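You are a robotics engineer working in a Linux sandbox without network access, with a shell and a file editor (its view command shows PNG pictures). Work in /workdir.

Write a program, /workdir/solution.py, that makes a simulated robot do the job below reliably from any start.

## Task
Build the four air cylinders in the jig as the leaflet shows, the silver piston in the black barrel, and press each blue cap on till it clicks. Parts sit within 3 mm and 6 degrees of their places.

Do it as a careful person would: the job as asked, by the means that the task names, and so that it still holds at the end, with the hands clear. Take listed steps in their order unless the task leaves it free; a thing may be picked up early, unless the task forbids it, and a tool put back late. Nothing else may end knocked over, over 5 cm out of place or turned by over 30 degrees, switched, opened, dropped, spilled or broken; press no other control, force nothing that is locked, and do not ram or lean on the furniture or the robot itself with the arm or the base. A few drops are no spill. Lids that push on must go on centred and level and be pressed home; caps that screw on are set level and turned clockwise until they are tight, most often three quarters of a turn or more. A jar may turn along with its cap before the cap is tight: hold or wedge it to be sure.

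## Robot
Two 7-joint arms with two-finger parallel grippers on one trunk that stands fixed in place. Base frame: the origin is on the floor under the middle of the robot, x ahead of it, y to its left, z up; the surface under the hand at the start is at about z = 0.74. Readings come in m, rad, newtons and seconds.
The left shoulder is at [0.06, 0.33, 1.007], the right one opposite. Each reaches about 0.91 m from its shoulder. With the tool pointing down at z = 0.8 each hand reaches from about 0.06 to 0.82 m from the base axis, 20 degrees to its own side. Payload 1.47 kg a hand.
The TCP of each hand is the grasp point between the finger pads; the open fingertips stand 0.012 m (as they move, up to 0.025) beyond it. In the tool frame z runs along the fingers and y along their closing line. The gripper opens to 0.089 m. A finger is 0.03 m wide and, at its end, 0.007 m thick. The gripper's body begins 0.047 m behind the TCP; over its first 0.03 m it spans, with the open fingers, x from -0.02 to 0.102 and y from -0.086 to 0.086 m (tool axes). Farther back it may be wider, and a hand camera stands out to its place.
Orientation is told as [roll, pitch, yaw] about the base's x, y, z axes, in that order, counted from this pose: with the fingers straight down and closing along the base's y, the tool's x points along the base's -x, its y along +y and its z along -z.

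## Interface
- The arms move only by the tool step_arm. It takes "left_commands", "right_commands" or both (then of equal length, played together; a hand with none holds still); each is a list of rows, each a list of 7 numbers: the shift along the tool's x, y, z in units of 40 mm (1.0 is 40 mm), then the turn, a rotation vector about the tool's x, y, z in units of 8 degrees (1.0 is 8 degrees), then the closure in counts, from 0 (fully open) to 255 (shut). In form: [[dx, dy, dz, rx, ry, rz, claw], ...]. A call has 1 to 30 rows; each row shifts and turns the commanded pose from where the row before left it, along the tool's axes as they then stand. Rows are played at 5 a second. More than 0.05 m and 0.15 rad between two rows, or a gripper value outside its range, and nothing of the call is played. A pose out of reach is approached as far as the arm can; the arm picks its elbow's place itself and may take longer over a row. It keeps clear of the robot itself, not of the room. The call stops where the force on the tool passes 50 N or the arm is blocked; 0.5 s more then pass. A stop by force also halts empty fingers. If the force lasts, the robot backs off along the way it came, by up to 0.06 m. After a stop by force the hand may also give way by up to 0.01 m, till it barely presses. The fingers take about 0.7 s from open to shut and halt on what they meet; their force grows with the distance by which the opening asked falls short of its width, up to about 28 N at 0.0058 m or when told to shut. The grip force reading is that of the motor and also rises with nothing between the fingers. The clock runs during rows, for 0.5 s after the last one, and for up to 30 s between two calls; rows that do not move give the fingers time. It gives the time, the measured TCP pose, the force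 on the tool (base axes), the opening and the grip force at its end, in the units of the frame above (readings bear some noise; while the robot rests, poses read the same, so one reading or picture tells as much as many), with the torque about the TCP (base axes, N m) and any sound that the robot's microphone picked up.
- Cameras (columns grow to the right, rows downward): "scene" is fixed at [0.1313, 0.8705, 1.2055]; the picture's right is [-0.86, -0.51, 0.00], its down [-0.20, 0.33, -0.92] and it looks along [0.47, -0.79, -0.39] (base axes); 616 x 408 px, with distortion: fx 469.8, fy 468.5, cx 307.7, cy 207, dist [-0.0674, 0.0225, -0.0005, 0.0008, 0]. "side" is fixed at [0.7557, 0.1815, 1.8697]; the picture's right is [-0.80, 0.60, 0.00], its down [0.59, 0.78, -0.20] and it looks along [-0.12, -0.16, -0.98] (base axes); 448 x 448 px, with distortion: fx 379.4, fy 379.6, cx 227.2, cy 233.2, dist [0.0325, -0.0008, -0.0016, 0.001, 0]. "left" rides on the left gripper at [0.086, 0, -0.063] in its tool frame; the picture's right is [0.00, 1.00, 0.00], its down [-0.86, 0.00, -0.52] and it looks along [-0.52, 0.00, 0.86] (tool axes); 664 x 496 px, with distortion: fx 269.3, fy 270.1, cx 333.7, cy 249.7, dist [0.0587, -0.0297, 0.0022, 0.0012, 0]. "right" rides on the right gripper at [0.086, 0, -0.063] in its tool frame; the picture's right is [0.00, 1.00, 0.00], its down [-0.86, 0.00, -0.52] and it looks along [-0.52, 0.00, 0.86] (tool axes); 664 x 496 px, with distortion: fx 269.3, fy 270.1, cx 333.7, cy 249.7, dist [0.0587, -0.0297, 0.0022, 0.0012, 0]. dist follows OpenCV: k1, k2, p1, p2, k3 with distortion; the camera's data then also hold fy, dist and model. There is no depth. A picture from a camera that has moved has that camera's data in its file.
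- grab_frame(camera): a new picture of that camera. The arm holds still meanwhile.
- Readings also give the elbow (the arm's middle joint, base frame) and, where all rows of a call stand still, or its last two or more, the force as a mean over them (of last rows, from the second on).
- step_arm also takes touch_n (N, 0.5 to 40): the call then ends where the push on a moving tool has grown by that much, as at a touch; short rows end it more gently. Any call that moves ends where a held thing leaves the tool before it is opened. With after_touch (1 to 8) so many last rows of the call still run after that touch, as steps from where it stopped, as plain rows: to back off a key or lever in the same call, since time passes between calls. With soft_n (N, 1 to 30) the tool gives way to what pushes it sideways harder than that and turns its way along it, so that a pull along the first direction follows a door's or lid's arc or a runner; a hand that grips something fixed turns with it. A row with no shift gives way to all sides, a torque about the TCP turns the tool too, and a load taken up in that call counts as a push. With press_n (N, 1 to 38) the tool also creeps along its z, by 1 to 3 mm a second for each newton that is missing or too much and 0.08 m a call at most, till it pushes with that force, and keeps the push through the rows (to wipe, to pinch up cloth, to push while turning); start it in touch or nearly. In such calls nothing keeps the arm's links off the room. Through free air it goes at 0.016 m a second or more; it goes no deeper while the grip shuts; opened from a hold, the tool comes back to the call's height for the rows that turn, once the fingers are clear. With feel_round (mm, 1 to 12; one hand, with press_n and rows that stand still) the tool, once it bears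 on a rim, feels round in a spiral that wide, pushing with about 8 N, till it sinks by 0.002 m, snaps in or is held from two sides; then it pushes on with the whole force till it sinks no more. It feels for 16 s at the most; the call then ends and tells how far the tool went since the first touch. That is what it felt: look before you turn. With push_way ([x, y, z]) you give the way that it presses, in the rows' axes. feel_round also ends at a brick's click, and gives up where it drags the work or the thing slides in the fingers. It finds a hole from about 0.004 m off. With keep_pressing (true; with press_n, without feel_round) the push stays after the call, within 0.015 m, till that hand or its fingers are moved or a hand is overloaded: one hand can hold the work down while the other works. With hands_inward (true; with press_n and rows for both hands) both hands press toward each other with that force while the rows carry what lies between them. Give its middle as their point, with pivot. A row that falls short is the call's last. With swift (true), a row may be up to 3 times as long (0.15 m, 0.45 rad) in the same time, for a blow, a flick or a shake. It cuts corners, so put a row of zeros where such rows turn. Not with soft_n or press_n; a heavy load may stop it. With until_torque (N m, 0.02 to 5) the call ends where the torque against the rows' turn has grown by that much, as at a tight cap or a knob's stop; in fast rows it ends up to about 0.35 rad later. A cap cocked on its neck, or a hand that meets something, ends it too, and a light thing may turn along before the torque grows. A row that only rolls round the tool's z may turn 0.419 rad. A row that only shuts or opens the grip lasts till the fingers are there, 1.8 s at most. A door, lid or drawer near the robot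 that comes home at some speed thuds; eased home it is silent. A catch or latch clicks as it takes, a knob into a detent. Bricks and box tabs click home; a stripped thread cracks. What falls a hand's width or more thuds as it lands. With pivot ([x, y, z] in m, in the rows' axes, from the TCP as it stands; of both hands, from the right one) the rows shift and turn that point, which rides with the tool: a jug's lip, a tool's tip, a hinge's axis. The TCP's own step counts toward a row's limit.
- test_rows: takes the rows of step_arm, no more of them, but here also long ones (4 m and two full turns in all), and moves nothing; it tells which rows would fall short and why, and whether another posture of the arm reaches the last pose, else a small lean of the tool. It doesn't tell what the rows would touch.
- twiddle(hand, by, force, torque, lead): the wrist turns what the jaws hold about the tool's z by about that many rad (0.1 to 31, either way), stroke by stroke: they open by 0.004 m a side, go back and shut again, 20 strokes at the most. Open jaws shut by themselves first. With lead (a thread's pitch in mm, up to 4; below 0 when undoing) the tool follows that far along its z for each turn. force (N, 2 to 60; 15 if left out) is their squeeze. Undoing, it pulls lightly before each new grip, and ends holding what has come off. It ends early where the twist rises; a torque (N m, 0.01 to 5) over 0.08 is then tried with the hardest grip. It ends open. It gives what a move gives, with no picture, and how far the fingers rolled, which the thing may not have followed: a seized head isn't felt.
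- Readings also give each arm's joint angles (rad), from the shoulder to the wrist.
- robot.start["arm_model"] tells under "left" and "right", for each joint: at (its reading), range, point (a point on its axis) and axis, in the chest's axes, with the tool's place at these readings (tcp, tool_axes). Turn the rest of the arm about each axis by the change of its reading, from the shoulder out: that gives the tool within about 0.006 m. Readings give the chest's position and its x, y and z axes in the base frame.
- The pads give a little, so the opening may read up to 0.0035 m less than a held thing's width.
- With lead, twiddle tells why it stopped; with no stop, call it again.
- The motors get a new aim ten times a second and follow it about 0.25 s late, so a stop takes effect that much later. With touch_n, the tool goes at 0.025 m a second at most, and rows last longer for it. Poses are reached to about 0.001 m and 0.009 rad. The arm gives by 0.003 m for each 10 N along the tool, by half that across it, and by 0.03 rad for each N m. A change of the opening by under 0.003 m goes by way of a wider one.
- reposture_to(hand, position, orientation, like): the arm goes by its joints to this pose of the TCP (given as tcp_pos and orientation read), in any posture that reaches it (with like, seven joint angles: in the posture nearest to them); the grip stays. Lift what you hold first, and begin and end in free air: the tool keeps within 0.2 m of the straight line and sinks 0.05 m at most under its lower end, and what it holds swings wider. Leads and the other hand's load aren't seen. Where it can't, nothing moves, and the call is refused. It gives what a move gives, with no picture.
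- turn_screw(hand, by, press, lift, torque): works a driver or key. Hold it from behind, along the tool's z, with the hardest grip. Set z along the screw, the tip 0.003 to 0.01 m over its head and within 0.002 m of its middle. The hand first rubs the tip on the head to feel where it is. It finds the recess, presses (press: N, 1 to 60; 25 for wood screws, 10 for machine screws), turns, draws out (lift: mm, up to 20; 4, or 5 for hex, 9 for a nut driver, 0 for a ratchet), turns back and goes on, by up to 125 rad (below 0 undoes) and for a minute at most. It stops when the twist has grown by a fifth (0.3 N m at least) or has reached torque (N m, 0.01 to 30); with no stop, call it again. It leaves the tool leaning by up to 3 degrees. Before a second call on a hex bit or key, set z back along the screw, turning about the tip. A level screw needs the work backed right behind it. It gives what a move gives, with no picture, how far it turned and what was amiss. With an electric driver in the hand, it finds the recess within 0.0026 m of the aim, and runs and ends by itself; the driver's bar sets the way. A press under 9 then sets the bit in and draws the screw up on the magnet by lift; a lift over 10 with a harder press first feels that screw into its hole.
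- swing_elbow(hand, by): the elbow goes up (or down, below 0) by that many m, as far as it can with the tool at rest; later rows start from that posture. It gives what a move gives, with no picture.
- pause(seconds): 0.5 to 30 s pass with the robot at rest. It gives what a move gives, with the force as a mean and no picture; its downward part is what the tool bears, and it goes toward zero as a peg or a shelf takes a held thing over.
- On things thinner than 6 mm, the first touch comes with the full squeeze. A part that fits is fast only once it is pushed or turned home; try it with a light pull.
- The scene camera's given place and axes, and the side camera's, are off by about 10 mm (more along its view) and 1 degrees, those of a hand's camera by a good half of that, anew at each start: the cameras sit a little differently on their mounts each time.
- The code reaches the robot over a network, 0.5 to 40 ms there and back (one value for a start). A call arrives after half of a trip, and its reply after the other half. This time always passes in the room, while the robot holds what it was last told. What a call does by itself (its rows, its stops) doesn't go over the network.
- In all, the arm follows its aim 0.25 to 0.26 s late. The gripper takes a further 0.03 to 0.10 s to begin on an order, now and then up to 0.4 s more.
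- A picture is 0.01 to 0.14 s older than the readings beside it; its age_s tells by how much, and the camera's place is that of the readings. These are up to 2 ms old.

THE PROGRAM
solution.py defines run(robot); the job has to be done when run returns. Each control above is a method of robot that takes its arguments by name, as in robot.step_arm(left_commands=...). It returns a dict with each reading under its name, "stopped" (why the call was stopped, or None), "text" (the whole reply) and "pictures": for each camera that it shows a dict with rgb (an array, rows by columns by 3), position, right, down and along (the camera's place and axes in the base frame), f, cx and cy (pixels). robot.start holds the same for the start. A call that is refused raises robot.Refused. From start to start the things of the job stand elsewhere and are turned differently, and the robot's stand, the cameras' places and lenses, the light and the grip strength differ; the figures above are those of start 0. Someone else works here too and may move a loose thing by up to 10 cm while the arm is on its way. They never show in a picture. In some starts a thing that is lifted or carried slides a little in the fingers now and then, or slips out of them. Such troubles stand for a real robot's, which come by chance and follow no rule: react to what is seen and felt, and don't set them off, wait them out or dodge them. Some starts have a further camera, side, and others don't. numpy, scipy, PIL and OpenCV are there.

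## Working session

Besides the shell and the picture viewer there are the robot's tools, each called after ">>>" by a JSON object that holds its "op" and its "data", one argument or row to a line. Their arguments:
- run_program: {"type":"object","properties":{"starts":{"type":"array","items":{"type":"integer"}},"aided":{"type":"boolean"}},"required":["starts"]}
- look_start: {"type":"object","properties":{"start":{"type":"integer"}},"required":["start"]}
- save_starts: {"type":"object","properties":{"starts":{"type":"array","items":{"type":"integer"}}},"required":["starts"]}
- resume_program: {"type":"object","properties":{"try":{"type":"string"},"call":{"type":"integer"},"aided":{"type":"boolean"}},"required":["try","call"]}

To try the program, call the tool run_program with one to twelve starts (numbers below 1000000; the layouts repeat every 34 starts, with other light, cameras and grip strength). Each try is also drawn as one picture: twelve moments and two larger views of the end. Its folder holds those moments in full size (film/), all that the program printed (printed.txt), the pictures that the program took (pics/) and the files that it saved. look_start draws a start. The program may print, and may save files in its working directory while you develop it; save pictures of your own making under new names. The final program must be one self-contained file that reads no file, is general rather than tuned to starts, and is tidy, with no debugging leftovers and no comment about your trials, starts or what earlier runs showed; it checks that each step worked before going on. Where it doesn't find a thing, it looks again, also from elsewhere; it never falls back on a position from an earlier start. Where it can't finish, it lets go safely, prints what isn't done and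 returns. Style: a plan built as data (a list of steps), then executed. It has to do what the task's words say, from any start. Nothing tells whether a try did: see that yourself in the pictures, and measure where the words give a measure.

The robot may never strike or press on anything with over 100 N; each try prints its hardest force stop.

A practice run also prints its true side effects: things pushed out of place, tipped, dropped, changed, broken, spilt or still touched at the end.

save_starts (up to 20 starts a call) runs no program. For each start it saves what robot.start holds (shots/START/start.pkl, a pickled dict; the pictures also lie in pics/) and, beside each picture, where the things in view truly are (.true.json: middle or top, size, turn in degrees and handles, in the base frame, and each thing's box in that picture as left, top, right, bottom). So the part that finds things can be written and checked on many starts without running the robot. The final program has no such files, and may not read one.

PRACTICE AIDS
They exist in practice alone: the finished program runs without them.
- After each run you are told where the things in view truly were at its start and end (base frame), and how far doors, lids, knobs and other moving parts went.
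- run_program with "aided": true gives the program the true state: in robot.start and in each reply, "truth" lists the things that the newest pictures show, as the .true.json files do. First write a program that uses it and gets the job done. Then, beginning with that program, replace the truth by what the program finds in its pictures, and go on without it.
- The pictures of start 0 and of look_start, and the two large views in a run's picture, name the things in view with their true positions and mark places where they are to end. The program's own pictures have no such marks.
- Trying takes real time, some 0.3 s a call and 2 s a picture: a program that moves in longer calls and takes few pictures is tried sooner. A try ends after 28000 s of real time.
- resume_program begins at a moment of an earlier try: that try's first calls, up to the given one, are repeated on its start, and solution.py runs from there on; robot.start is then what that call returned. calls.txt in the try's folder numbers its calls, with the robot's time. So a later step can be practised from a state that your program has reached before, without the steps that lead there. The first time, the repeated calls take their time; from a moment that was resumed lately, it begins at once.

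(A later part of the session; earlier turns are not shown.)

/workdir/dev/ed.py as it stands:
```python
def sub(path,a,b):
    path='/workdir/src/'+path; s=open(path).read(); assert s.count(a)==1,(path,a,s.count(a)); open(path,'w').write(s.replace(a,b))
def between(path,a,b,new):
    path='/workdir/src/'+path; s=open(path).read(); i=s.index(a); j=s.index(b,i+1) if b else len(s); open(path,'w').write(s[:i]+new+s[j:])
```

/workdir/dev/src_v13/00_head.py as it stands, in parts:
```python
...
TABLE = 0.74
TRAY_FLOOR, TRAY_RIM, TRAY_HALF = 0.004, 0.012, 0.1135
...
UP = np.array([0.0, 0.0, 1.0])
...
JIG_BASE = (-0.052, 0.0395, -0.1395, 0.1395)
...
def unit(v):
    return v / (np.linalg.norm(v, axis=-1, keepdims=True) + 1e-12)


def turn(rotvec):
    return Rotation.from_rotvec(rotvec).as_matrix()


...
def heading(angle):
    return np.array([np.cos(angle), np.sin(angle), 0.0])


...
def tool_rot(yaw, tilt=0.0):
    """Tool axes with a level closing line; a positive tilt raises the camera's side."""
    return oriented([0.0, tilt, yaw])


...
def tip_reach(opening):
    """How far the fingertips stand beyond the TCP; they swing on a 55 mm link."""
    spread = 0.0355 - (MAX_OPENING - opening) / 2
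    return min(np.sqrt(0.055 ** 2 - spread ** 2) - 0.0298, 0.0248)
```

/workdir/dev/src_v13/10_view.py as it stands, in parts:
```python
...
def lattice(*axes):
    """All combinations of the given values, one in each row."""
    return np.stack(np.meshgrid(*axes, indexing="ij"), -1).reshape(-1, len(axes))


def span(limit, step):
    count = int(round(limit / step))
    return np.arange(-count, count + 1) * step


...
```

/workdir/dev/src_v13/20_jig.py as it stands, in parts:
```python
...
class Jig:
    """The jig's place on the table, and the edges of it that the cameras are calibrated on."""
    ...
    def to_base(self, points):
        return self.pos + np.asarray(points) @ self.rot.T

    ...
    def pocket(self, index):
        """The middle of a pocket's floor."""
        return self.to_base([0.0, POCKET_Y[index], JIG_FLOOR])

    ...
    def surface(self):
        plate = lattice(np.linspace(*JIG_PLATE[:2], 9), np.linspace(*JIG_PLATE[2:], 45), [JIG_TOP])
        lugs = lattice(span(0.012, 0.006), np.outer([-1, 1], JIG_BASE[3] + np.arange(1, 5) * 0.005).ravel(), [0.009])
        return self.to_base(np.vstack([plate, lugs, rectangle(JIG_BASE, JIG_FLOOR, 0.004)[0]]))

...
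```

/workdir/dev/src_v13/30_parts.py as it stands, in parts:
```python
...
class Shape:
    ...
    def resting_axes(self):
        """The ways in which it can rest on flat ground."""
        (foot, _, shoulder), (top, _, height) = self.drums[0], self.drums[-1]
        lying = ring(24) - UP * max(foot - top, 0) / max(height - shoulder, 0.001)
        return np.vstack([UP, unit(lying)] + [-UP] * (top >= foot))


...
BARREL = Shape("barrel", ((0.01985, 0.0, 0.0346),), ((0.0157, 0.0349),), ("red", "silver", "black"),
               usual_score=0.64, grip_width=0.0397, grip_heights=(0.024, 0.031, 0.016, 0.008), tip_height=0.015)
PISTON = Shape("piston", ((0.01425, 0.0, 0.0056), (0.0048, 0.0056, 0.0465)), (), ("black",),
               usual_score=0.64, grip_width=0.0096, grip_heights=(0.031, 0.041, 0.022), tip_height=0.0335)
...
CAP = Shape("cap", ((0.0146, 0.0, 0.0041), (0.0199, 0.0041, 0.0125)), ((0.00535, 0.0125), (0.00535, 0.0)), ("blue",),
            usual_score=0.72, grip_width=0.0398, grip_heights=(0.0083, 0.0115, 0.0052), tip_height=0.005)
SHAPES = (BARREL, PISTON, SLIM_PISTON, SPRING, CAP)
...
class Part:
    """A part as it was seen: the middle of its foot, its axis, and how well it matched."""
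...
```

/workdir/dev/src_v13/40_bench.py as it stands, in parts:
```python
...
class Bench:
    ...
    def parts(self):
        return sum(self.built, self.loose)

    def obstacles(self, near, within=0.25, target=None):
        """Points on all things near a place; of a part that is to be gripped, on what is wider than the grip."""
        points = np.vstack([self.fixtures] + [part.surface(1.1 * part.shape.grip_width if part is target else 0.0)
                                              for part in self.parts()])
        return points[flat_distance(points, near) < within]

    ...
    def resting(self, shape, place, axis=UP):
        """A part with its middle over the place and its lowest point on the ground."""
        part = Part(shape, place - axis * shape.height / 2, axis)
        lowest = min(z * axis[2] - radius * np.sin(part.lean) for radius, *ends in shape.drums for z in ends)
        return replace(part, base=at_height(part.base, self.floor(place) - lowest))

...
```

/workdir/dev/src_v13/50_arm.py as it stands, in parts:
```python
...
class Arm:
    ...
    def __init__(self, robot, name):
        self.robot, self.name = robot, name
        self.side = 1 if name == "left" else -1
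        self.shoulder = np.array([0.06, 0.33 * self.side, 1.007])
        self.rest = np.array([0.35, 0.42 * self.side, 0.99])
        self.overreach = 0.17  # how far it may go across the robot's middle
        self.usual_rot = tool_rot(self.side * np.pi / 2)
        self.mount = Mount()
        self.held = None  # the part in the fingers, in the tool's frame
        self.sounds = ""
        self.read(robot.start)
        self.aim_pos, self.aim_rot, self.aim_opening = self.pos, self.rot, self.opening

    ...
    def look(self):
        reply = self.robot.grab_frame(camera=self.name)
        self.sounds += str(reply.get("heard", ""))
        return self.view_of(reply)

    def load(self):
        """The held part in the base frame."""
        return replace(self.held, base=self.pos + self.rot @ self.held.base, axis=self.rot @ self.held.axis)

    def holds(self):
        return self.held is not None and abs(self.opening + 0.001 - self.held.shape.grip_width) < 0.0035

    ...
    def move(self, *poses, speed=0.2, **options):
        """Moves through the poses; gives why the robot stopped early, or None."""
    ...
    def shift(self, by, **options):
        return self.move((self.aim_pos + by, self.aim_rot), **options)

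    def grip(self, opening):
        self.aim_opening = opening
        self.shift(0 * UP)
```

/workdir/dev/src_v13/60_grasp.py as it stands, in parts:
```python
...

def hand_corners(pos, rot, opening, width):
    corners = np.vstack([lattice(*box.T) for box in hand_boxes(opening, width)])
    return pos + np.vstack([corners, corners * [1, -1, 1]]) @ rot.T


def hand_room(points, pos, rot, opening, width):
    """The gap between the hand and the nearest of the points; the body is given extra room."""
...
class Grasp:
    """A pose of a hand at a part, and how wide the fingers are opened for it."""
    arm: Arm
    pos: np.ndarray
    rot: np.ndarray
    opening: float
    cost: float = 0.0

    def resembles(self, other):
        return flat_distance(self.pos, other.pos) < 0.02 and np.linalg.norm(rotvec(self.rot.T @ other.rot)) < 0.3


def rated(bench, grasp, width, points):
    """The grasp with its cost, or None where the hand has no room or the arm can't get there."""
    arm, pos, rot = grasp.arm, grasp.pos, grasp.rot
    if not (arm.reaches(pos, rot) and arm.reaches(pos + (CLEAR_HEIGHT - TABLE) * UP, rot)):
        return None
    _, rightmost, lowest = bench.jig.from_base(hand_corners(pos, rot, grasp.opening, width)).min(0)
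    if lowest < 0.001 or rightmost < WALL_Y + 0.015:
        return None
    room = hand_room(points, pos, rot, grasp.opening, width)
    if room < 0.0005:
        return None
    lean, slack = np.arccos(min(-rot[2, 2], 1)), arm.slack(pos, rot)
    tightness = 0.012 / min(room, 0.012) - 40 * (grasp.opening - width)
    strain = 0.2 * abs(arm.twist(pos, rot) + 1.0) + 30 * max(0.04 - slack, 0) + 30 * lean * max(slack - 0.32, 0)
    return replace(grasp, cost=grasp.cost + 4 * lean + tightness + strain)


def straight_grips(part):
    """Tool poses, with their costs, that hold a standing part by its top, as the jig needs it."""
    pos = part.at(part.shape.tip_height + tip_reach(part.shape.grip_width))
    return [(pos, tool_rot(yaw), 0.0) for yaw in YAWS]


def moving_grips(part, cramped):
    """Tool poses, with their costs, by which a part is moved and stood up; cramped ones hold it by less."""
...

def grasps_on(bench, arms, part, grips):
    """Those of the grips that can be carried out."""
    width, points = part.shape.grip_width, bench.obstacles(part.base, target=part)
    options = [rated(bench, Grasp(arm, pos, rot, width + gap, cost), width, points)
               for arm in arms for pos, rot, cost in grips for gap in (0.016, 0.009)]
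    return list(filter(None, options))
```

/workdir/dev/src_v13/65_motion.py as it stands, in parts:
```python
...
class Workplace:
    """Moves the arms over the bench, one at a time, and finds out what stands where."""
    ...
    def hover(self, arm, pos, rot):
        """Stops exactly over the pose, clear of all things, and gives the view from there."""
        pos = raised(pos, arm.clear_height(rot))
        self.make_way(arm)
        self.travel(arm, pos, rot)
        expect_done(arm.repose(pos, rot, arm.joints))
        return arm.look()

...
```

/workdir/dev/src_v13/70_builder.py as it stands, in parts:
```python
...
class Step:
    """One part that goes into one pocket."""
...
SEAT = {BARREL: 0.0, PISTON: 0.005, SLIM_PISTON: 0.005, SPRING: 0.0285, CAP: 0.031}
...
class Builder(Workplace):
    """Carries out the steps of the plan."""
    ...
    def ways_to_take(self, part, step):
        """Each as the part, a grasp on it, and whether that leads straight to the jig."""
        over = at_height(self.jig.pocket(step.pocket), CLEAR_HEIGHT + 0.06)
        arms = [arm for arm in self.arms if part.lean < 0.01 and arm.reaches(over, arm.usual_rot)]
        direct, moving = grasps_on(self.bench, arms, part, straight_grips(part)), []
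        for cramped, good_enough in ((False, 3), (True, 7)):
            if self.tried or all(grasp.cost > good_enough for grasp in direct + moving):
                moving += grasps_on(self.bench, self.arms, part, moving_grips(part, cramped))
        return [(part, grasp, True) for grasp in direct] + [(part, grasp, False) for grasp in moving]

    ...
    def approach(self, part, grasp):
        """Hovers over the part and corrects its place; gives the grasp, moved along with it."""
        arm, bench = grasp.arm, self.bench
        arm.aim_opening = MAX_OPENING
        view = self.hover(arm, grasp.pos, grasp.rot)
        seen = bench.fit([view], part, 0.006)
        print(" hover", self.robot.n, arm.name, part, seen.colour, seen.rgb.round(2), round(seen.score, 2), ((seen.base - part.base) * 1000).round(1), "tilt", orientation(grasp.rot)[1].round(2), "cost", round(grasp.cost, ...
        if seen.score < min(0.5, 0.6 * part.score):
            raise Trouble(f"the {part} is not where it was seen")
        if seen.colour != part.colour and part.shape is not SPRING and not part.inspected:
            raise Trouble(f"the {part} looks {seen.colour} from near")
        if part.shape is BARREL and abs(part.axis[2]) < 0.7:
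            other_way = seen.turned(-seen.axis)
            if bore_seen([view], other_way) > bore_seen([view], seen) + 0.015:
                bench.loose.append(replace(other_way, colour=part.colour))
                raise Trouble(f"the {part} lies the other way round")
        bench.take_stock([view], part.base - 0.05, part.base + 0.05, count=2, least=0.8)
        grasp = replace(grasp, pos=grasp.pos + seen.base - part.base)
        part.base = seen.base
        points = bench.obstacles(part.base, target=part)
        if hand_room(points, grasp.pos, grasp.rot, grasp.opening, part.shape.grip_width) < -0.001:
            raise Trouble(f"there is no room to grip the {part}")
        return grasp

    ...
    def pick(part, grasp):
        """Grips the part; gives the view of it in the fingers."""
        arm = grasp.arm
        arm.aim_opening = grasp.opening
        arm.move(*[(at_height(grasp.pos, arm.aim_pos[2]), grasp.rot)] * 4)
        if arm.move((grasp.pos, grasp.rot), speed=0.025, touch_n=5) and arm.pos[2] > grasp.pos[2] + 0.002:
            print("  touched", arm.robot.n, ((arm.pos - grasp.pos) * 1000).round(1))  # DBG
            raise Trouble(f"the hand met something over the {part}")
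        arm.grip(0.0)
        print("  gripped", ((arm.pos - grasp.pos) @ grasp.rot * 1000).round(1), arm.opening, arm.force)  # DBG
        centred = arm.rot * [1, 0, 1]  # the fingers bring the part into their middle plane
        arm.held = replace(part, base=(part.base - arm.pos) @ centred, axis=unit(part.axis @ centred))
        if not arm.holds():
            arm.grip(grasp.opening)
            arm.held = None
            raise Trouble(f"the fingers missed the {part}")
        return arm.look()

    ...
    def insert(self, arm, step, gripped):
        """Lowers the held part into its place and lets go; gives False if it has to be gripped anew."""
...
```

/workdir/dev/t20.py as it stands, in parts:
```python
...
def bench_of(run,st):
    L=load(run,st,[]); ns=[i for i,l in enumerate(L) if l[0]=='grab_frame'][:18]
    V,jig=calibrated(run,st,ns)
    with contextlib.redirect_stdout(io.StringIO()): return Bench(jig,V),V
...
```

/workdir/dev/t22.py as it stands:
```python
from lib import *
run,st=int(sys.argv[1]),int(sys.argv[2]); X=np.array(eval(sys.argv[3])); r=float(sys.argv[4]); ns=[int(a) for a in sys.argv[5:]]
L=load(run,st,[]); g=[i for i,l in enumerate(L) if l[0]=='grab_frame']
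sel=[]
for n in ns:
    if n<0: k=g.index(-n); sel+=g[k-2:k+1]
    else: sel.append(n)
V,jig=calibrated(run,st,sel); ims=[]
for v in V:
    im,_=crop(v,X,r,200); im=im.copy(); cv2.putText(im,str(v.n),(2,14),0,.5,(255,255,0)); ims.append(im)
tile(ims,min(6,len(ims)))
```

```bash
cd /workdir && python3 dev/t22.py 13 64 "[0.622,-0.109,0.748]" 0.035 -361; sed -n 345,366p runs/013_start64/calls.txt; cat dev/build.sh dev/tail.py dev/rec.py; python3 dev/sm2.py 13
```

```text
345 645.4 s step_arm
346 650.3 s reposture_to
347 652.4 s step_arm
348 653.3 s step_arm
349 654.0 s step_arm
350 655.7 s step_arm
351 658.1 s reposture_to
352 659.2 s step_arm
353 659.3 s grab_frame
354 660.4 s step_arm
355 663.2 s reposture_to
356 664.3 s step_arm
357 664.3 s grab_frame
358 665.5 s step_arm
359 668.5 s reposture_to
360 669.6 s step_arm
361 669.6 s grab_frame
362 680.4 s step_arm
363 684.7 s reposture_to
364 687.2 s step_arm
365 687.9 s reposture_to
366 689.1 s step_arm
#!/bin/bash
# usage: build.sh [tail.py]
cd /workdir
if [ -z "$1" ]; then cat src/*.py | grep -v '# DBG' > solution.py; else cat src/*.py dev/rec.py dev/$1 > solution.py; fi
python3 -m py_compile solution.py && wc -l solution.py; date
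_run=run
def run(robot):
    import contextlib
    np.set_printoptions(suppress=True,linewidth=200)
    robot=Recorder(robot); err=''
    with open('debug.txt','w') as f, contextlib.redirect_stdout(f):
        try: _run(robot)
        except Exception: print(traceback.format_exc())
        finally: robot.save()
    print(open('debug.txt').read().strip().split('\n')[-1][:200])


import pickle, time, traceback
class Recorder:
    def __init__(self, robot):
        self._r=robot; self.start=robot.start; self.Refused=robot.Refused; self.log=[('start',{},self._pack(robot.start))]; self.n=0; self.clock=0; self.builder=None
    def _pack(self,r):
        r=dict(r); r['pictures']={c:{**p,'rgb':cv2.imencode('.png',p['rgb'])[1]} for c,p in r.get('pictures',{}).items()}
        return r
    def mark(self,**kw): self.log[-1][2].update(kw)
    def __getattr__(self,name):
        f=getattr(self._r,name)
        def call(**kw):
            self.n+=1
            try: r=f(**kw)
            except self.Refused as e:
                self.log.append((name,kw,{'refused':str(e)})); print('REFUSED',self.n,name,e); raise
            self.log.append((name,kw,self._pack(r))); self.last=r; self.clock=r.get('clock',self.clock)
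            return r
        return call
    def save(self):
        b=self.builder
        if b and b.jig: self.log[0][2]['cal']=((*b.jig.pos[:2],b.jig.yaw),b.arms[0].mount.error,b.arms[1].mount.error)
        pickle.dump(self.log,open('log.pkl','wb'))
== 013_start54 
  bar1: h <the red barrel is not where it was seen> L66 h set(az1.,dz-0.1) h dn0.3 s1.01 
  bar2: h dn-0.1 s0.86 
  bar3: h dn-0.1 s0.92 
  bar4: h set(az1.,dz-0.2) h dn-0. s0.99 
  pis1: h dn-0.2 s1.04 
  pis2: h dn-0.1 s0.98 
  pis3: h dn0.1 s1.18 
  pis4: h set(az1.,dz-0.) h dn-0.3 s0.96 
  spr1: h dn0.4 s1.08 
  spr2: h dn-0.3 s1.09 
  spr3: h dn-0.9 s1.08 
  spr4: h320(t-0.38,c4.5) set(az1.,dz-0.) h dn-0.3 s1.0 
  cap1: h dn0.2! s0.96 
  cap2: h dn0.3! s0.95 
  cap3: h dn0.1! s0.94 
  cap4: L414 h dn0.4! s0.95
== 013_start56 
  bar1: h dn-0.2 s1.01 
  bar2: h dn-0.1 s0.94 
  bar3: h set(az1.,dz-0.) h dn0. s0.94 
  bar4: h dn-0. s0.99 
  pis1: h dn-0.2 s0.96 
  pis2: h dn-0.7 s1.15 
  pis3: h dn0. s1.28 
  pis4: h set(az1.,dz0.1) h dn-0. s1.08 
  spr1: h dn-0.7 s1.09 
  spr2: h dn-0.1 s1.09 
  spr3: h dn-0.9 s1.02 
  spr4: h282(t0.62,c3.7) set(az1.,dz0.5) h dn-0.4 s1.09 
  cap1: h dn0.1! s0.98 
  cap2: h dn0.3! s0.94 
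  cap3: h dn0.1! s0.94 
  cap4: h set(az1.,dz0.1) h dn0.2! s0.95
== 013_start57 
  bar1: h dn0. s1.03 
  bar2: h dn0.1 s0.93 
  bar3: h dn-0.1 s0.81 
  bar4: h dn0.1 s0.99 
  pis1: h dn-0. s1.14 
  pis2: h dn0.1 s1.11 
  pis3: h dn-0.1 s1.25 
  pis4: h176(t0.5,c3.0) set(az1.,dz0.2) h dn-0.3 s1.12 
  spr1: h dn-0.4 s1.09 
  spr2: h dn-0.6 s1.09 
  spr3: h set(az1.,dz-0.2) h dn-0.4 s1.03 
  spr4: h set(az1.,dz0.6) h dn-0.5 s1.07 
  cap1: h dn-0.2! s0.96 
  cap2: h dn-0.3! s0.93 
  cap3: h dn-0.1! s0.99 
  cap4: h set(az1.,dz-0.3) h dn0.1! s0.96
== 013_start58 
  bar1: h dn-0.3 s0.98 
  bar2: h dn0.3 s0.96 
  bar3: h dn0.3 s0.91 
  bar4: h dn-0.1 s0.96 
  pis1: h dn-0.3 s0.98 
  pis2: h dn-0.3 s1.0 
  pis3: h dn-0.1 s1.2 
  pis4: h170(t0.75,c4.4) set(az1.,dz-0.2) h <the black piston is not where it was seen> L199 h dn-0.1 s1.13 
  spr1: h dn-0.3 s1.09 
  spr2: h dn0.1 s1.09 
  spr3: h dn-1.1 s1.05 
  spr4: h dn-0.8 s1.06 
  cap1: h dn0.3! s0.97 
  cap2: h dn-0.1! s0.94 
  cap3: h dn-0.6! s0.93 
  cap4: h dn0.1! s0.9
== 013_start59 
  bar1: h set(az1.,dz0.3) h dn0.3 s1.01 
  bar2: h dn0.1 s0.92 
  bar3: h dn0. s0.85 
  bar4: h set(az1.,dz0.2) h dn-0. s0.97 
  pis1: h dn-0.1 s1.04 
  pis2: h dn-0.1 s1.04 
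  pis3: h dn-0.2 s1.28 
  pis4: h set(az1.,dz-0.1) h dn0. s1.1 
  spr1: h dn0.2 s1.05 
  spr2: h set(az1.,dz-0.1) h dn-0.2 s1.09 
  spr3: h290(t0.88,c5.0) set(az1.,dz0.) h dn-0. s1.04 
  spr4: h321(t-0.38,c3.4) set(az1.,dz1.4) h dn-0.7 s1.08 
  cap1: h dn0.1! s0.96 
  cap2: h dn-0.3! s0.89 
  cap3: h dn-0.1! s0.92 
  cap4: h412(t0.62,c3.3) set(az1.,dz0.) h dn0.2! s0.95
== 013_start62 
  bar1: h dn-0.2 s1.04 
  bar2: h70(t0.75,c5.2) set(az1.,dz0.3) h dn-0.2 s0.84 
  bar3: h dn0.2 s0.91 
  bar4: h <the red barrel is not where it was seen> L131 h set(az1.,dz2.3) h dn0. s0.87 
  pis1: h dn-0.4 s1.01 
  pis2: h dn-0.1 s1.21 
  pis3: h dn0. s1.25 
  pis4: h set(az1.,dz0.1) h dn0. s1.23 
  spr1: h dn-0.4 s1.09 
  spr2: h dn0. s1.09 
  spr3: h dn0.7 s0.99 
  spr4: h set(az1.,dz0.1) h dn-0.5 s1.06 
  cap1: h dn0.2! s0.96 
  cap2: h dn0.! s0.92 
  cap3: h dn0.1! s0.94 
  cap4: h dn-0.! s0.88
== 013_start63 
  bar1: h dn0.1 s1.02 
  bar2: h dn0.2 s0.95 
  bar3: h dn0.1 s0.88 
  bar4: h dn0.1 s1.01 
  pis1: h dn-0.1 s0.9 
  pis2: h set(az1.,dz-0.4) h dn0.4 s1.01 
  pis3: h dn-0.4 s1.24 
  pis4: h set(az1.,dz0.1) h dn0. s0.98 
  spr1: h dn-0.6 s1.09 
  spr2: h dn-0.4 s1.09 
  spr3: h set(az1.,dz0.) h dn-0.2 s1.0 
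  spr4: h set(az1.,dz-0.6) h dn-1. s1.07 
  cap1: h dn0.! s0.96 
  cap2: h dn-0.2! s0.95 
  cap3: L361 h dn0.2! s0.94 
  cap4: h set(az1.,dz-0.1) h dn0.1! s0.99
== 013_start64 
  bar1: h touched 56 [ 1.1 -0.1 17.4] <the hand met something over the red barrel> L68 h dn0.2 s1.02 
  bar2: h dn-0.1 s0.94 
  bar3: h dn-0.1 s0.91 
  bar4: h dn0.1 s1.04 
  pis1: h dn0.1 s1.0 
  pis2: h dn-0. s0.94 
  pis3: h set(az1.,dz0.) h dn-0.1 s1.27 
  pis4: h214(t0.88,c4.6) <the black piston looks silver from near> L226 h231(t1.12,c6.1) set(az1.,dz-0.7) h dn-0.1 s0.97 
  spr1: h dn-0.6 s1.09 
  spr2: h dn-0.4 s1.09 
  spr3: h <stopped in row 20 (right hand): the held thin> L317 h dn-0.2 s0.98 
  spr4: h <stopped in row 8 (right hand): the held thing> L361 
  cap1: h dn0.2! s0.93 
  cap2: h dn0.3! s0.98 
  cap3: h dn0.3! s0.9 
  cap4: Not done: spring in pocket 4, as the part can't be gripped Not done: blue cap in pocket 4, as the step before it is not done
```

View /tmp/a.png

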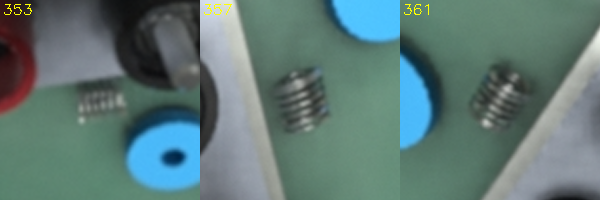

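```bash
cd /workdir && cat dev/t20.py dev/t23.py dev/t27.py dev/tail_drop.py; cat dev/lib.py; cat dev/ed.py
```

```text
from lib import *
import io,contextlib
def bench_of(run,st):
    L=load(run,st,[]); ns=[i for i,l in enumerate(L) if l[0]=='grab_frame'][:18]
    V,jig=calibrated(run,st,ns)
    with contextlib.redirect_stdout(io.StringIO()): return Bench(jig,V),V
if __name__=='__main__':
    b,V=bench_of(9,21); print([(str(p),p.base,round(p.score,2)) for p in b.doubtful][:8])
    p=[p for p in b.doubtful if p.shape is CAP][0]; b.loose.append(p); t=time.time(); b.inspect(best_views(V,p.middle,3),p); print(time.time()-t)
    b,V=bench_of(7,1); V,_=calibrated(7,1,[268,283,290]); p=np.array([.664,-.126,.748]); b.loose=[]
    t=time.time(); b.find_fallen(V,SPRING,'',p+.01); print(time.time()-t)
    b,V=bench_of(9,18); V,_=calibrated(9,18,[233,237,241])
    for p in list(b.loose):
        if flat_distance(p.base,[.515,.253,0])<.14: b.inspect(V,p)
from lib import *
import re
def events(run,st):
    shape=None; out=[]
    for l in open(f'/workdir/runs/{run:03d}_start{st}/debug.txt'):
        m=re.match(r'(.*) in pocket (\d) [\d.]+$',l.strip())
        if m:
            w=m[1].split(); col=w[0] if len(w)>1 else ''
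            shape={'barrel':BARREL,'cap':CAP,'spring':SPRING,'piston':SLIM_PISTON if col=='silver' else PISTON}[w[-1]]
        if 'looked around' in l: n=int(l.split()[2]); place=np.array([float(x) for x in l.split('[')[1].split(']')[0].split()]); out.append(dict(n=n,place=place,shape=shape,col=col,fallen=[],insp=[]))
        if l.startswith('  fallen'): out[-1]['fallen']+=eval(l[l.index('['):])
        if l.startswith('  inspect'): out[-1]['insp'].append(l)
    return out
def la_views(L,M,n):
    g=[i for i,l in enumerate(L) if l[0]=='grab_frame']; k=g.index(n); sel=g[k-2:k+1]
    L2=[(a,b,dict(r,pictures={h:dict(p,rgb=cv2.imdecode(p['rgb'],1)) for h,p in r['pictures'].items()}) if i in sel else r) for i,(a,b,r) in enumerate(L[:n+1])]
    return views_of(L2,M,sel)[0]
def mounts(L):
    c=L[0][2]['cal']; M={'left':Mount(),'right':Mount()}; M['left'].set(c[1]); M['right'].set(c[2]); return M
if __name__=='__main__':
  R=[]
  for st in (2,21,31,3,5,6,7,26,0,1):
    L=load(10,st,[]); M=mounts(L)
    for e in events(10,st):
        if not e['fallen']: continue
        V=la_views(L,M,e['n']); seen=[]
        for s,mid,ax in sorted(e['fallen'],reverse=True):
            if s<.5 or any(np.linalg.norm(np.array(mid)-q)<.008 for q in seen): continue
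            seen.append(mid); ax=unit(np.array(ax)); p=Part(e['shape'],np.array(mid)-ax*e['shape'].height/2,ax)
            p=best_match(V,p,lattice(*[span(.0007,.00035)]*3))
            ev=[[float(x[0]) for x in p.shape.evidence(v,p.base,p.axis,np.zeros((1,3)),0)] for v in V]
            a=sorted([x/p.shape.usual_score for x,_ in ev])
            v=V[int(np.argmax([x for x,_ in ev]))]
            R.append((round(a[1],2),s,st,e['n'],p.shape.name,np.round(a,2),mid,crop(v,p.middle,.03,100)[0]))
  R.sort(key=lambda r:-r[0]); print(len(R)); ims=[]
  for r in R[:48]:
    im=r[-1].copy(); cv2.putText(im,f'{r[0]} {r[1]}',(2,12),0,.4,(255,255,0)); cv2.putText(im,f'{r[4][:3]} {r[2]}:{r[3]}',(2,96),0,.4,(255,255,0)); ims.append(im)
  tile(ims,12)
from t23 import *
from t20 import bench_of
for st,ns in eval(sys.argv[1]):
    b,_=bench_of(10,st); L=load(10,st,[]); M=mounts(L); loose=b.loose
    for e in events(10,st):
        if e['n'] in ns:
            k=['barrel','piston','spring','cap'].index(e['shape'].name)
            b.loose=[p for p in loose if ['barrel','piston','spring','cap'].index(p.shape.name)>k]
            b.built=[[Part(s,b.jig.pocket(i)+UP*SEAT[s],UP) for s in (BARREL,PISTON)[:k]] for i in range(4)]
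            V=la_views(L,M,e['n']); print(st,e['n']); t=time.time(); b.find_fallen(V,e['shape'],e['col'],e['place']); print('   t',round(time.time()-t))
_ins=Builder.insert; _done=set(); _plan={}; _carry=Builder.carry_out; _ways=Builder.ways_to_take
def _carry_out(self,step):
    if not _plan:
        rng=_plan['rng']=np.random.default_rng(int(self.robot.start['pictures']['left']['rgb'].sum()))
        _plan['pocket']=rng.integers(4)
    if step.pocket==_plan['pocket']: _carry(self,step)
def _ways_to_take(self,part,step):
    if not part.inspected and any(p.inspected and step.wants(p) for p in self.bench.loose): return []
    return _ways(self,part,step)
def _insert(self,arm,step,gripped):
    k=PLAN.index(step); rng=_plan['rng']
    if k not in _done:
        _done.add(k); fl=self.jig.pocket(step.pocket); how=rng.choice(['jig','topple','rim'])
        if how=='jig':
            off=fl+np.array([rng.uniform(-.06,.03),rng.uniform(-.01,.01),0]); self.hover(arm,off,arm.usual_rot)
        elif how=='rim':
            rim=np.vstack([t.rim for t in self.bench.trays]); rim=rim[(rim[:,1]*arm.side>0)&(rim[:,0]<.62)&(abs(rim[:,1])<.4)]
            off=rim[rng.integers(len(rim))]+np.r_[rng.uniform(-1,1,2)*step.shape.radius,0]; self.hover(arm,off,arm.usual_rot)
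        else:
            off=self.bench.free_spots()[8]+[.04,0,0]; self.hover(arm,off,tool_rot(arm.bearing(off)+np.pi+rng.uniform(-.6,.6),1.1))
        arm.grip(0.07); arm.shift(0*UP); arm.grip(0.0)
        print('INJECT',how,off.round(3),self.robot.n)
        raise Trouble('dropped')
    return _ins(self,arm,step,gripped)
Builder.insert=_insert; Builder.carry_out=_carry_out; Builder.ways_to_take=_ways_to_take
_run=run
def run(robot):
    import contextlib
    np.set_printoptions(suppress=True,linewidth=200)
    robot=Recorder(robot); err=''
    with open('debug.txt','w') as f, contextlib.redirect_stdout(f):
        try: _run(robot)
        except Exception: print(traceback.format_exc())
        finally: robot.save()
    print(open('debug.txt').read().strip().split('\n')[-1][:200])
import glob,pickle,time,sys,json
for _f in sorted(glob.glob('/workdir/src/[0-8]*.py')): exec(compile(open(_f).read(),_f,'exec'))
np.set_printoptions(precision=4,suppress=True,linewidth=200)
from truth import things
def ori(r,p,y): return Rotation.from_euler('xyz',[r,p,y]).as_matrix()@TOOL_DOWN
def mkview(r,h,m): return View(r['pictures'][h],m,np.array(r[h+'_tcp_pos']),ori(*r[h+'_orientation']),r[h+'_width'])
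def rect(v,x0,x1,y0,y1,z,res,jig=None):
    X=np.stack(np.broadcast_arrays(np.arange(x1,x0,-res)[:,None],np.arange(y1,y0,-res)[None,:],z),-1)
    if jig: X=jig.to_base(X)
    return sample(v.lens['rgb'],v.project(X))
def tile(ims,n,path='/tmp/a.png'):
    ims=list(ims)
    while len(ims)%n: ims.append(ims[0]*0)
    cv2.imwrite(path,np.vstack([np.hstack(ims[i:i+n]) for i in range(0,len(ims),n)])[...,::-1])
def load(run,start,only=None):
    L=pickle.load(open(f'/workdir/runs/{run:03d}_start{start}/log.pkl','rb'))
    for i,(n,kw,r) in enumerate(L):
        if only is not None and i not in only: continue
        for p in r.get('pictures',{}).values(): p['rgb']=cv2.imdecode(p['rgb'],1)
    return L
def views_of(L,M=None,only=None):
    M=M or {'left':Mount(),'right':Mount()}; V=[]; last={}
    for i,(n,kw,r) in enumerate(L):
        last={**last,**r}
        if only is not None and i not in only: continue
        for h in M:
            if h in r.get('pictures',{}): V.append(mkview(last,h,M[h])); V[-1].n=i; V[-1].h=h
    return V,M
def calibrated(run,start,only=None):
    L=load(run,start,only); c=L[0][2].get('cal') or pickle.load(open('/workdir/dev/cal.pkl','rb'))[run,start]; M={'left':Mount(),'right':Mount()}
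    M['left'].set(c[1]); M['right'].set(c[2])
    return views_of(L,M,only)[0],Jig(*c[0])
def crop(v,X,r=.03,n=120,img=None):
    uv=v.project(np.array(X)); s=r/np.linalg.norm(v.eye-X)*v.lens['f']*1.25
    A=np.array([[n/2/s,0,n/2-uv[0]*n/2/s],[0,n/2/s,n/2-uv[1]*n/2/s]])
    return cv2.warpAffine(v.lens['rgb'] if img is None else img,A,(n,n),flags=cv2.INTER_CUBIC),A
def shape_of(t): return BARREL if 'barrel' in t['name'] else CAP if 'cap' in t['name'] else SLIM_PISTON if t['size'][0]==.023 else PISTON if 'piston' in t['name'] else SPRING
def sub(path,a,b):
    path='/workdir/src/'+path; s=open(path).read(); assert s.count(a)==1,(path,a,s.count(a)); open(path,'w').write(s.replace(a,b))
def between(path,a,b,new):
    path='/workdir/src/'+path; s=open(path).read(); i=s.index(a); j=s.index(b,i+1) if b else len(s); open(path,'w').write(s[:i]+new+s[j:])
```

```bash
cd /workdir && cat > dev/tail_ends.py <<'E'
def run(robot):
    np.set_printoptions(suppress=True,precision=4)
    w=Workplace(robot); w.jig=Jig(0.569,-0.051,0.0); arm=w.arms[1]
    rot=tool_rot(0.0); pos=np.array([0.6228,-0.109,TABLE+0.0128+tip_reach(0.019)])
    pos=np.array([0.6258,-0.109,TABLE+0.003+tip_reach(0.019)])
    arm.aim_opening=0.032
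    w.hover(arm,pos,rot)
    print(arm.move((pos,rot),speed=0.025,touch_n=5),arm.pos-pos)
    for o in (0.019,0.015,0.011,0.0):
        arm.grip(o); r=robot.pause(seconds=0.5); print(o,arm.opening,r['right_gripper_force']); arm.look()
    p2=np.array([0.45,-0.1,pos[2]])
    print(arm.move((pos+0.08*UP,rot),(p2+0.08*UP,rot),(p2+0.01*UP,rot),speed=.1),arm.opening)
    print(arm.move((p2,rot),speed=.02),arm.opening)
    arm.grip(0.032); arm.look(); arm.shift(0.05*UP); arm.look()
E
dev/build.sh tail_ends.py; grep '^jig' runs/013_start64/debug.txt; grep 'found blue' runs/013_start64/debug.txt
```

```text
1650 solution.py
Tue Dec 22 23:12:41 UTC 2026
jig [ 0.568  -0.0498  0.74  ] 1
found blue cap [ 0.6567 -0.0815  0.74  ] 1.08 [0.66 1.66 2.31]
found blue cap [0.4035 0.0872 0.74  ] 1.07 [0.72 1.55 2.12]
found blue cap [0.6775 0.0744 0.74  ] 1.07 [0.6  1.59 2.11]
found blue cap [ 0.7756 -0.5218  0.74  ] 1.04 [0.61 1.58 2.2 ]
```

>>> {"op": "resume_program", "data": {
  "try": "013_start64",
  "call": 361
}}

```text
start 64: the program ran to its end; ended at 697 s after 24 calls; force stops 0; side effects: none; picture: runs/014_start64/film.png
truly, at the start (base frame, m): cylinder barrel middle [0.727, -0.125, 0.757], turned 115.0 degrees; piston rod middle [0.602, -0.412, 0.768], turned -69.0 degrees; return spring middle [0.422, 0.213, 0.75], turned 142.0 degrees; cylinder barrel middle [0.336, -0.4, 0.757], turned 159.0 degrees; piston rod middle [0.875, 0.184, 0.764], turned -61.0 degrees; return spring middle [0.765, -0.245, 0.75], turned 101.0 degrees; cylinder barrel middle [0.468, 0.432, 0.757], turned 166.0 degrees; piston rod middle [0.803, -0.336, 0.764], turned -20.0 degrees; return spring middle [0.635, 0.216, 0.754], turned 24.0 degrees; cylinder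 barrel middle [0.659, -0.191, 0.757], turned -63.0 degrees; piston rod middle [0.603, 0.344, 0.768], turned -55.0 degrees; return spring middle [0.435, -0.472, 0.75], turned 51.0 degrees; end cap middle [0.404, 0.087, 0.746], turned 2.0 degrees; end cap middle [0.657, -0.082, 0.746], turned -145.0 degrees; end cap middle [0.677, 0.074, 0.746], turned 103.0 degrees; end cap middle [0.775, -0.522, 0.746], turned 63.0 degrees
truly, at the end (base frame, m): cylinder barrel middle [0.569, -0.15, 0.769], turned 130.0 degrees; piston rod middle [0.569, -0.016, 0.781], turned -24.0 degrees; return spring middle [0.569, -0.015, 0.773], turned 123.0 degrees; cylinder barrel middle [0.569, -0.017, 0.769], turned -156.0 degrees; piston rod middle [0.569, -0.15, 0.781], turned -2.0 degrees; return spring middle [0.448, -0.1, 0.748], turned 0.0 degrees; cylinder barrel middle [0.569, -0.083, 0.769], turned 122.0 degrees; piston rod middle [0.569, -0.084, 0.781], turned 130.0 degrees; return spring middle [0.568, 0.05, 0.773], turned 23.0 degrees; cylinder barrel middle [0.569, 0.049, 0.769], turned -51.0 degrees; piston rod middle [0.569, 0.05, 0.781], turned -85.0 degrees; return spring middle [0.569, -0.084, 0.773], turned 136.0 degrees; end cap middle [0.404, 0.087, 0.746], turned 2.0 degrees; end cap middle [0.661, -0.082, 0.746], turned -149.0 degrees; end cap middle [0.677, 0.074, 0.746], turned 103.0 degrees; end cap middle [0.775, -0.522, 0.746], turned 63.0 degrees
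None [ 0.0002 -0.0001  0.0007]
0.019 0.0193 1.9
0.015 0.0193 14.0
0.011 0.0193 24.1
0.0 0.0193 24.0
None 0.0193
None 0.0193
```

```bash
cd /workdir && cat src/20_jig.py | sed -n 1,75p; cat src/25_leaflet.py; grep -n 'grip_width\|rated(\|Grasp(' src/*.py
```

```text
# ---------------------------------------------------------------- the jig

class Jig:
    """The jig's place on the table, and the edges of it that the cameras are calibrated on."""

    def __init__(self, x=0.0, y=0.0, yaw=0.0):
        self.move_to(x, y, yaw)
        labels = [rectangle((-0.0494, -0.0346, y - 0.0109, y + 0.0109), JIG_FLOOR, 0.003) for y in POCKET_Y]
        floors = [(ring(32) * POCKET_RADIUS + [0, y, JIG_FLOOR], np.cross(UP, ring(32))) for y in POCKET_Y]
        edges = labels + floors + [rectangle(JIG_PLATE, JIG_TOP, 0.006)]
        self.points, self.tangents = (np.vstack(column) for column in zip(*edges))

    def move_to(self, x, y, yaw):
        self.pos, self.yaw, self.rot = np.array([x, y, TABLE]), yaw, turn(UP * yaw)

    def to_base(self, points):
        return self.pos + np.asarray(points) @ self.rot.T

    def from_base(self, points):
        return (points - self.pos) @ self.rot

    def pocket(self, index):
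        """The middle of a pocket's floor."""
        return self.to_base([0.0, POCKET_Y[index], JIG_FLOOR])

    def covers(self, points, margin=0.0):
        x, y, _ = self.from_base(points).T
        return (x > JIG_BASE[0] - margin) & (x < JIG_BASE[1] + margin) & (np.abs(y) < JIG_BASE[3] + margin)

    def surface(self):
        plate = lattice(np.linspace(*JIG_PLATE[:2], 9), np.linspace(*JIG_PLATE[2:], 45), [JIG_TOP])
        lugs = lattice(span(0.012, 0.006), np.outer([-1, 1], JIG_BASE[3] + np.arange(1, 5) * 0.005).ravel(), [0.009])
        return self.to_base(np.vstack([plate, lugs, rectangle(JIG_BASE, JIG_FLOOR, 0.004)[0]]))

    def outline(self, eye):
        sight = self.from_base(eye) - self.points
        at_top = self.points + sight * ((JIG_TOP - self.points[:, 2]) / sight[:, 2])[:, None]
        off_middle = np.min([np.hypot(at_top[:, 0], at_top[:, 1] - y) for y in POCKET_Y], axis=0)
        over_plate = (np.abs(at_top[:, 0]) < JIG_PLATE[1] + 0.002) & (off_middle > POCKET_RADIUS - 0.002)
        seen = (self.points[:, 2] == JIG_TOP) | ~over_plate
        return self.to_base(self.points), self.tangents @ self.rot.T, seen


def search_outline(views, points, tangents, low, high):
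    """How well a level outline's edges agree at its best place between two corners, and that x, y and yaw."""
    cell = 0.002
    half = int(np.linalg.norm(points, axis=1).max() / cell) + 1
    xs, ys = (np.arange(low[k] - half * cell, high[k] + half * cell, cell) for k in (0, 1))
    heights, level = np.unique(points[:, 2], return_inverse=True)
    layers = []
    for z in heights:
        grid = lattice(xs, ys, [TABLE + z]).reshape(len(xs), len(ys), 3)
        along, count = np.zeros((4, len(xs), len(ys))), 1e-6
        for view in views:
            for k in range(4):
                agree, shown = view.agreement(grid, heading(k * np.pi / 4))
                along[k] += agree * shown
            count = count + 2 * shown
        layers += [(along[0] - along[2]) / count, (along[1] - along[3]) / count]
    layers = cv2.GaussianBlur(np.stack(layers, -1).astype(np.float32), (0, 0), 0.7)
    best = (-1.0, None)
    for yaw in span(np.pi / 4, 0.015):
        row, column, _ = (np.round(points @ turn(UP * yaw).T / cell).astype(int) + half).T
        angle = 2 * (np.arctan2(tangents[:, 1], tangents[:, 0]) + yaw)
        pattern = np.zeros((2 * half + 1, 2 * half + 1, layers.shape[2]), np.float32)
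        pattern[row, column, 2 * level], pattern[row, column, 2 * level + 1] = np.cos(angle), np.sin(angle)
        _, score, _, (j, i) = cv2.minMaxLoc(cv2.matchTemplate(layers, pattern, cv2.TM_CCORR) / len(points))
        if score > best[0]:
            best = (score, (xs[i + half], ys[j + half], yaw))
    return best


def search_jig(view):
    """How well the jig's edges agree at its best place in one view, and the jig at that place."""
    jig = Jig()
# ---------------------------------------------------------------- leaflet and trays

class Leaflet:
    """The leaflet leans on its stand behind the jig; the hands have to keep off it."""
    WIDTH, LENGTH, FOOT, LEAN = 0.42, 0.297, 0.005, np.radians(60)

    def __init__(self, jig, views):
        """Finds it as a rectangle that is lighter inside than outside."""
        self.place = np.r_[jig.to_base([0.24, 0, 0])[:2], jig.yaw]
        for limits, step in (((0.1, 0.2, 0.3), 0.0125), ((0.02, 0.02, 0.06), 0.004), ((0.005, 0.005, 0.02), 0.0015)):
            trials = self.place + lattice(span(limits[0], step), span(limits[1], step), span(limits[2], 4 * step))
            inside, outside = (self._on_sheet(trials, self._border(margin)) for margin in (-step - 0.001, step + 0.001))
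            contrast = np.zeros(len(trials))
            for view in views:
                on, off = view.project(inside), view.project(outside)
                gain = np.log((sample(view.rgb, on)[..., 0] + 10) / (sample(view.rgb, off)[..., 0] + 10))
                contrast += (np.clip(gain, -0.6, 0.6) * view.shows(on) * view.shows(off)).sum(1)
            self.place = trials[contrast.argmax()]

    def surface(self):
        sheet = lattice(np.linspace(-0.003, self.LENGTH + 0.003, 25), np.linspace(-0.51, 0.51, 44) * self.WIDTH)
        return self._on_sheet(self.place[None], sheet)[0] - 0.004 * heading(self.place[2])

    def covers(self, point):
        back, left, _ = (point - self.place) @ turn(UP * self.place[2])
        return back > -0.003 and abs(left) < self.WIDTH / 2 + 0.003

    def _border(self, margin):
        foot = lattice([-margin], np.linspace(-0.48, 0.48, 14) * self.WIDTH)
        sides = lattice(np.linspace(0.03, 0.9, 7) * self.LENGTH, np.array([-1, 1]) * (self.WIDTH / 2 + margin))
        return np.vstack([foot, sides])

    def _on_sheet(self, places, sheet):
        """Points of the sheet (up it, to the left) in the base frame, for each of its places."""
        (along, left), (x, y, yaw) = sheet.T, places.T[..., None]
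        back, z = along * np.cos(self.LEAN), TABLE + self.FOOT + along * np.sin(self.LEAN)
        return np.stack(np.broadcast_arrays(x + back * np.cos(yaw) - left * np.sin(yaw),
                                            y + back * np.sin(yaw) + left * np.cos(yaw), z), -1)


class Tray:
    """A square tray, found by its rim near a given place."""

    def __init__(self, views, near):
        points, tangents = rectangle((-TRAY_HALF, TRAY_HALF) * 2, TRAY_RIM, 0.004)
        self.score, (x, y, yaw) = search_outline(best_views(views, near, 4), points, tangents, near - 0.2, near + 0.2)
        self.pos, self.rot = np.array([x, y, TABLE]), turn(UP * yaw)
        self.rim = self.pos + points @ self.rot.T
        print("tray", round(self.score, 2), self.pos.round(3), round(yaw, 2))  # DBG

    def covers(self, point):
        return np.abs((point - self.pos) @ self.rot)[:2].max() < TRAY_HALF


src/30_parts.py:11:    grip_width: float = 0.0
src/30_parts.py:106:               usual_score=0.64, grip_width=0.0397, grip_heights=(0.024, 0.031, 0.016, 0.008), tip_height=0.015)
src/30_parts.py:108:               usual_score=0.64, grip_width=0.0096, grip_heights=(0.031, 0.041, 0.022), tip_height=0.0335)
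src/30_parts.py:111:              usual_score=0.62, grip_width=0.0165, grip_heights=(0.011, 0.016, 0.005), tip_height=0.009)
src/30_parts.py:113:            usual_score=0.72, grip_width=0.0398, grip_heights=(0.0083, 0.0115, 0.0052), tip_height=0.005)
src/40_bench.py:24:        points = np.vstack([self.fixtures] + [part.surface(1.1 * part.shape.grip_width if part is target else 0.0)
src/50_arm.py:41:        return self.held is not None and abs(self.opening + 0.001 - self.held.shape.grip_width) < 0.0035
src/60_grasp.py:47:def rated(bench, grasp, width, points):
src/60_grasp.py:66:    pos = part.at(part.shape.tip_height + tip_reach(part.shape.grip_width))
src/60_grasp.py:82:            pos = part.at(height) - rot @ [(bite - 0.015) * edge, 0, tip_reach(shape.grip_width) - bite]
src/60_grasp.py:90:    width, points = part.shape.grip_width, bench.obstacles(part.base, target=part)
src/60_grasp.py:91:    options = [rated(bench, Grasp(arm, pos, rot, width + gap, cost), width, points)
src/70_builder.py:130:        if hand_room(points, grasp.pos, grasp.rot, grasp.opening, part.shape.grip_width) < -0.001:
src/70_builder.py:156:        upright, opening = np.arctan2(axis[0], -axis[2]), shape.grip_width + 0.016
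src/70_builder.py:164:                drop = max(spot[2] + 0.0015 - hand_corners(pos, rot, opening, shape.grip_width)[:, 2].min(), 0)
src/70_builder.py:166:                down = Grasp(arm, pos + drop * UP, rot, opening, cost)
src/70_builder.py:167:                options.append(rated(self.bench, down, shape.grip_width, points))
src/70_builder.py:186:        arm.grip(max(arm.held.shape.grip_width, arm.opening) + 0.012)
```

```bash
cd /workdir && cat > /tmp/e.py <<'E'
import sys; sys.path.insert(0,'/workdir/dev')
from ed import *
g='60_grasp.py'
sub(g,'''    """A pose of a hand at a part, and how wide the fingers are opened for it."""
    arm: Arm
    pos: np.ndarray
    rot: np.ndarray
''','''    """A pose of a hand at a part, how wide the part is there, and how wide the fingers are opened for it."""
    arm: Arm
    pos: np.ndarray
    rot: np.ndarray
    width: float
''')
sub(g,'def rated(bench, grasp, width, points):','def rated(bench, grasp, points):')
sub(g,'arm, pos, rot = grasp.arm, grasp.pos, grasp.rot','arm, pos, rot, width = grasp.arm, grasp.pos, grasp.rot, grasp.width')
between(g,'def grasps_on(',None,'''def end_grips(part):
    """Tool poses, with their costs, that take a lying part by its two ends, to get it away from an edge."""
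    grips, reach = [], tip_reach(part.shape.height)
    yaws = np.arctan2(part.axis[1], part.axis[0]) + np.array([-0.5, 0.5]) * np.pi
    bites = np.array([0.005, 0.0, 0.003 - part.shape.drums[-1][0]])
    for yaw, tilt, aside, bite in lattice(yaws, span(1.0, 0.25), span(0.015, 0.005), bites):
        rot = tool_rot(yaw, tilt)
        grips.append((part.middle - rot @ [aside, 0, reach - bite], rot, 8 + 50 * abs(aside) - 150 * bite))
    return grips if abs(part.axis[2]) < 0.5 else []


def grasps_on(bench, arms, part, grips, width):
    """Those of the grips that can be carried out."""
    points = bench.obstacles(part.base, target=part, width=width)
    options = [rated(bench, Grasp(arm, pos, rot, width, width + gap, cost), points)
               for arm in arms for pos, rot, cost in grips for gap in (0.016, 0.009)]
    return list(filter(None, options))


''')
sub('40_bench.py','def obstacles(self, near, within=0.25, target=None):','def obstacles(self, near, within=0.25, target=None, width=0.0):')
sub('40_bench.py','''        points = np.vstack([self.fixtures] + [part.surface(1.1 * part.shape.grip_width if part is target else 0.0)
                                              for part in self.parts()])''','''        points = np.vstack([self.fixtures] + [part.surface(1.1 * width * (part is target)) for part in self.parts()])''')
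a='50_arm.py'
sub(a,'''        self.held = None  # the part in the fingers, in the tool's frame
''','''        self.held, self.held_width = None, 0.0  # the part in the fingers, in the tool's frame
''')
sub(a,'self.held.shape.grip_width','self.held_width')
b='70_builder.py'
between(b,'        direct, moving = grasps_on(','        return [(part, grasp, True)','''        width, moving = part.shape.grip_width, []
        direct = grasps_on(self.bench, arms, part, straight_grips(part), width)
        for cramped, good_enough in ((False, 3), (True, 7)):
            if self.tried or all(grasp.cost > good_enough for grasp in direct + moving):
                moving += grasps_on(self.bench, self.arms, part, moving_grips(part, cramped), width)
        moving += grasps_on(self.bench, self.arms, part, end_grips(part), part.shape.height)
''')
sub(b,'''        points = bench.obstacles(part.base, target=part)
        if hand_room(points, grasp.pos, grasp.rot, grasp.opening, part.shape.grip_width) < -0.001:''','''        points = bench.obstacles(part.base, target=part, width=grasp.width)
        if hand_room(points, grasp.pos, grasp.rot, grasp.opening, grasp.width) < -0.001:''')
between(b,'        centred = arm.rot * [1, 0, 1]','        if not arm.holds():','''        middle, axis = (part.middle - arm.pos) @ arm.rot * [1, 0, 1], part.axis @ arm.rot
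        axis = unit(axis * ([0, 1, 0] if abs(axis[1]) > 0.7 else [1, 0, 1]))  # the fingers centre and square it
        arm.held = replace(part, base=middle - axis * part.shape.height / 2, axis=axis)
        arm.held_width = grasp.width
''')
sub(b,'''        upright, opening = np.arctan2(axis[0], -axis[2]), shape.grip_width + 0.016''','''        upright, width, opening = np.arctan2(axis[0], 1e-9 - axis[2]), arm.held_width, arm.held_width + 0.016''')
sub(b,'hand_corners(pos, rot, opening, shape.grip_width)','hand_corners(pos, rot, opening, width)')
sub(b,'''                down = Grasp(arm, pos + drop * UP, rot, opening, cost)
                options.append(rated(self.bench, down, shape.grip_width, points))''','''                options.append(rated(self.bench, Grasp(arm, pos + drop * UP, rot, width, opening, cost), points))''')
sub(b,'max(arm.held.shape.grip_width, arm.opening)','max(arm.held_width, arm.opening)')
E
python3 /tmp/e.py; cat > dev/t33.py <<'E'
from t20 import *
import multiprocessing as mp
class R:
    pass
L=load(13,64,[0]); r=R(); r.start=L[0][2]
B=Builder(r); B.bench,_=bench_of(13,64); b=B.bench; B.jig=b.jig; b.loose=[]
def job(a):
    si,where,gap,ang=a; shape=SHAPES[si]; k=[0,1,1,2,3][si]
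    b.built=[[Part(s,b.jig.pocket(i)+UP*SEAT[s],UP) for s in (BARREL,PISTON)[:k+(i!=2)]] for i in range(4)]
    ax0=shape.resting_axes()[1]; ax=np.r_[heading(ang)[:2]*np.hypot(*ax0[:2]),ax0[2]]
    if shape is CAP: ax=UP if ang<1 else -UP
    t=b.trays[0]
    o,n={'far':(b.jig.to_base([JIG_BASE[1],.03,0]),b.jig.rot[:,0]),'near':(b.jig.to_base([JIG_BASE[0],.03,0]),-b.jig.rot[:,0]),'tray':(t.pos+t.rot[:,1]*(TRAY_HALF+.002),t.rot[:,1]),'in':(t.pos+t.rot[:,1]*(TRAY_HALF-.002),-t.rot[:,1])}[where]
    ax=turn(UP*np.arctan2(n[1],n[0]))@ax
    p=b.resting(shape,o+n*.02,ax); s=p.surface(); s=s[s[:,2]<TABLE+.015]; p.base=p.base+n*(gap-((s-o)@n).min()); b.loose=[p]; p.inspected=True
    w=B.ways_to_take(p,Step(2,shape))
    e=[g.cost for _,g,_ in w if g.width==shape.height]; m=[g.cost for _,g,_ in w if g.width!=shape.height]
    return a,min(m,default=None),min(e,default=None)
if __name__=='__main__':
  A=[(si,w,g,a) for si in range(5) for w in ('far','near','tray','in') for g in (0,.005) for a in (np.arange(0,181,22.5)*np.pi/180 if si<4 else (0,2))]
  with mp.Pool(4) as P: res=P.map(job,A)
  last=None
  for a,m,e in res:
    if a[:3]!=last: print(f'\n{SHAPES[a[0]].name:7}{a[1]:5}{a[2]:6}',end=' '); last=a[:3]
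    f=lambda x:'--' if x is None else '%2d'%x
    print(f(m)+'/'+f(e),end='  ')
E
nproc; time python3 dev/t33.py
```

```text
2
Still running in the background as job /tmp/bash_jobs.1000/6a1889d97237 (pid 19263).
```

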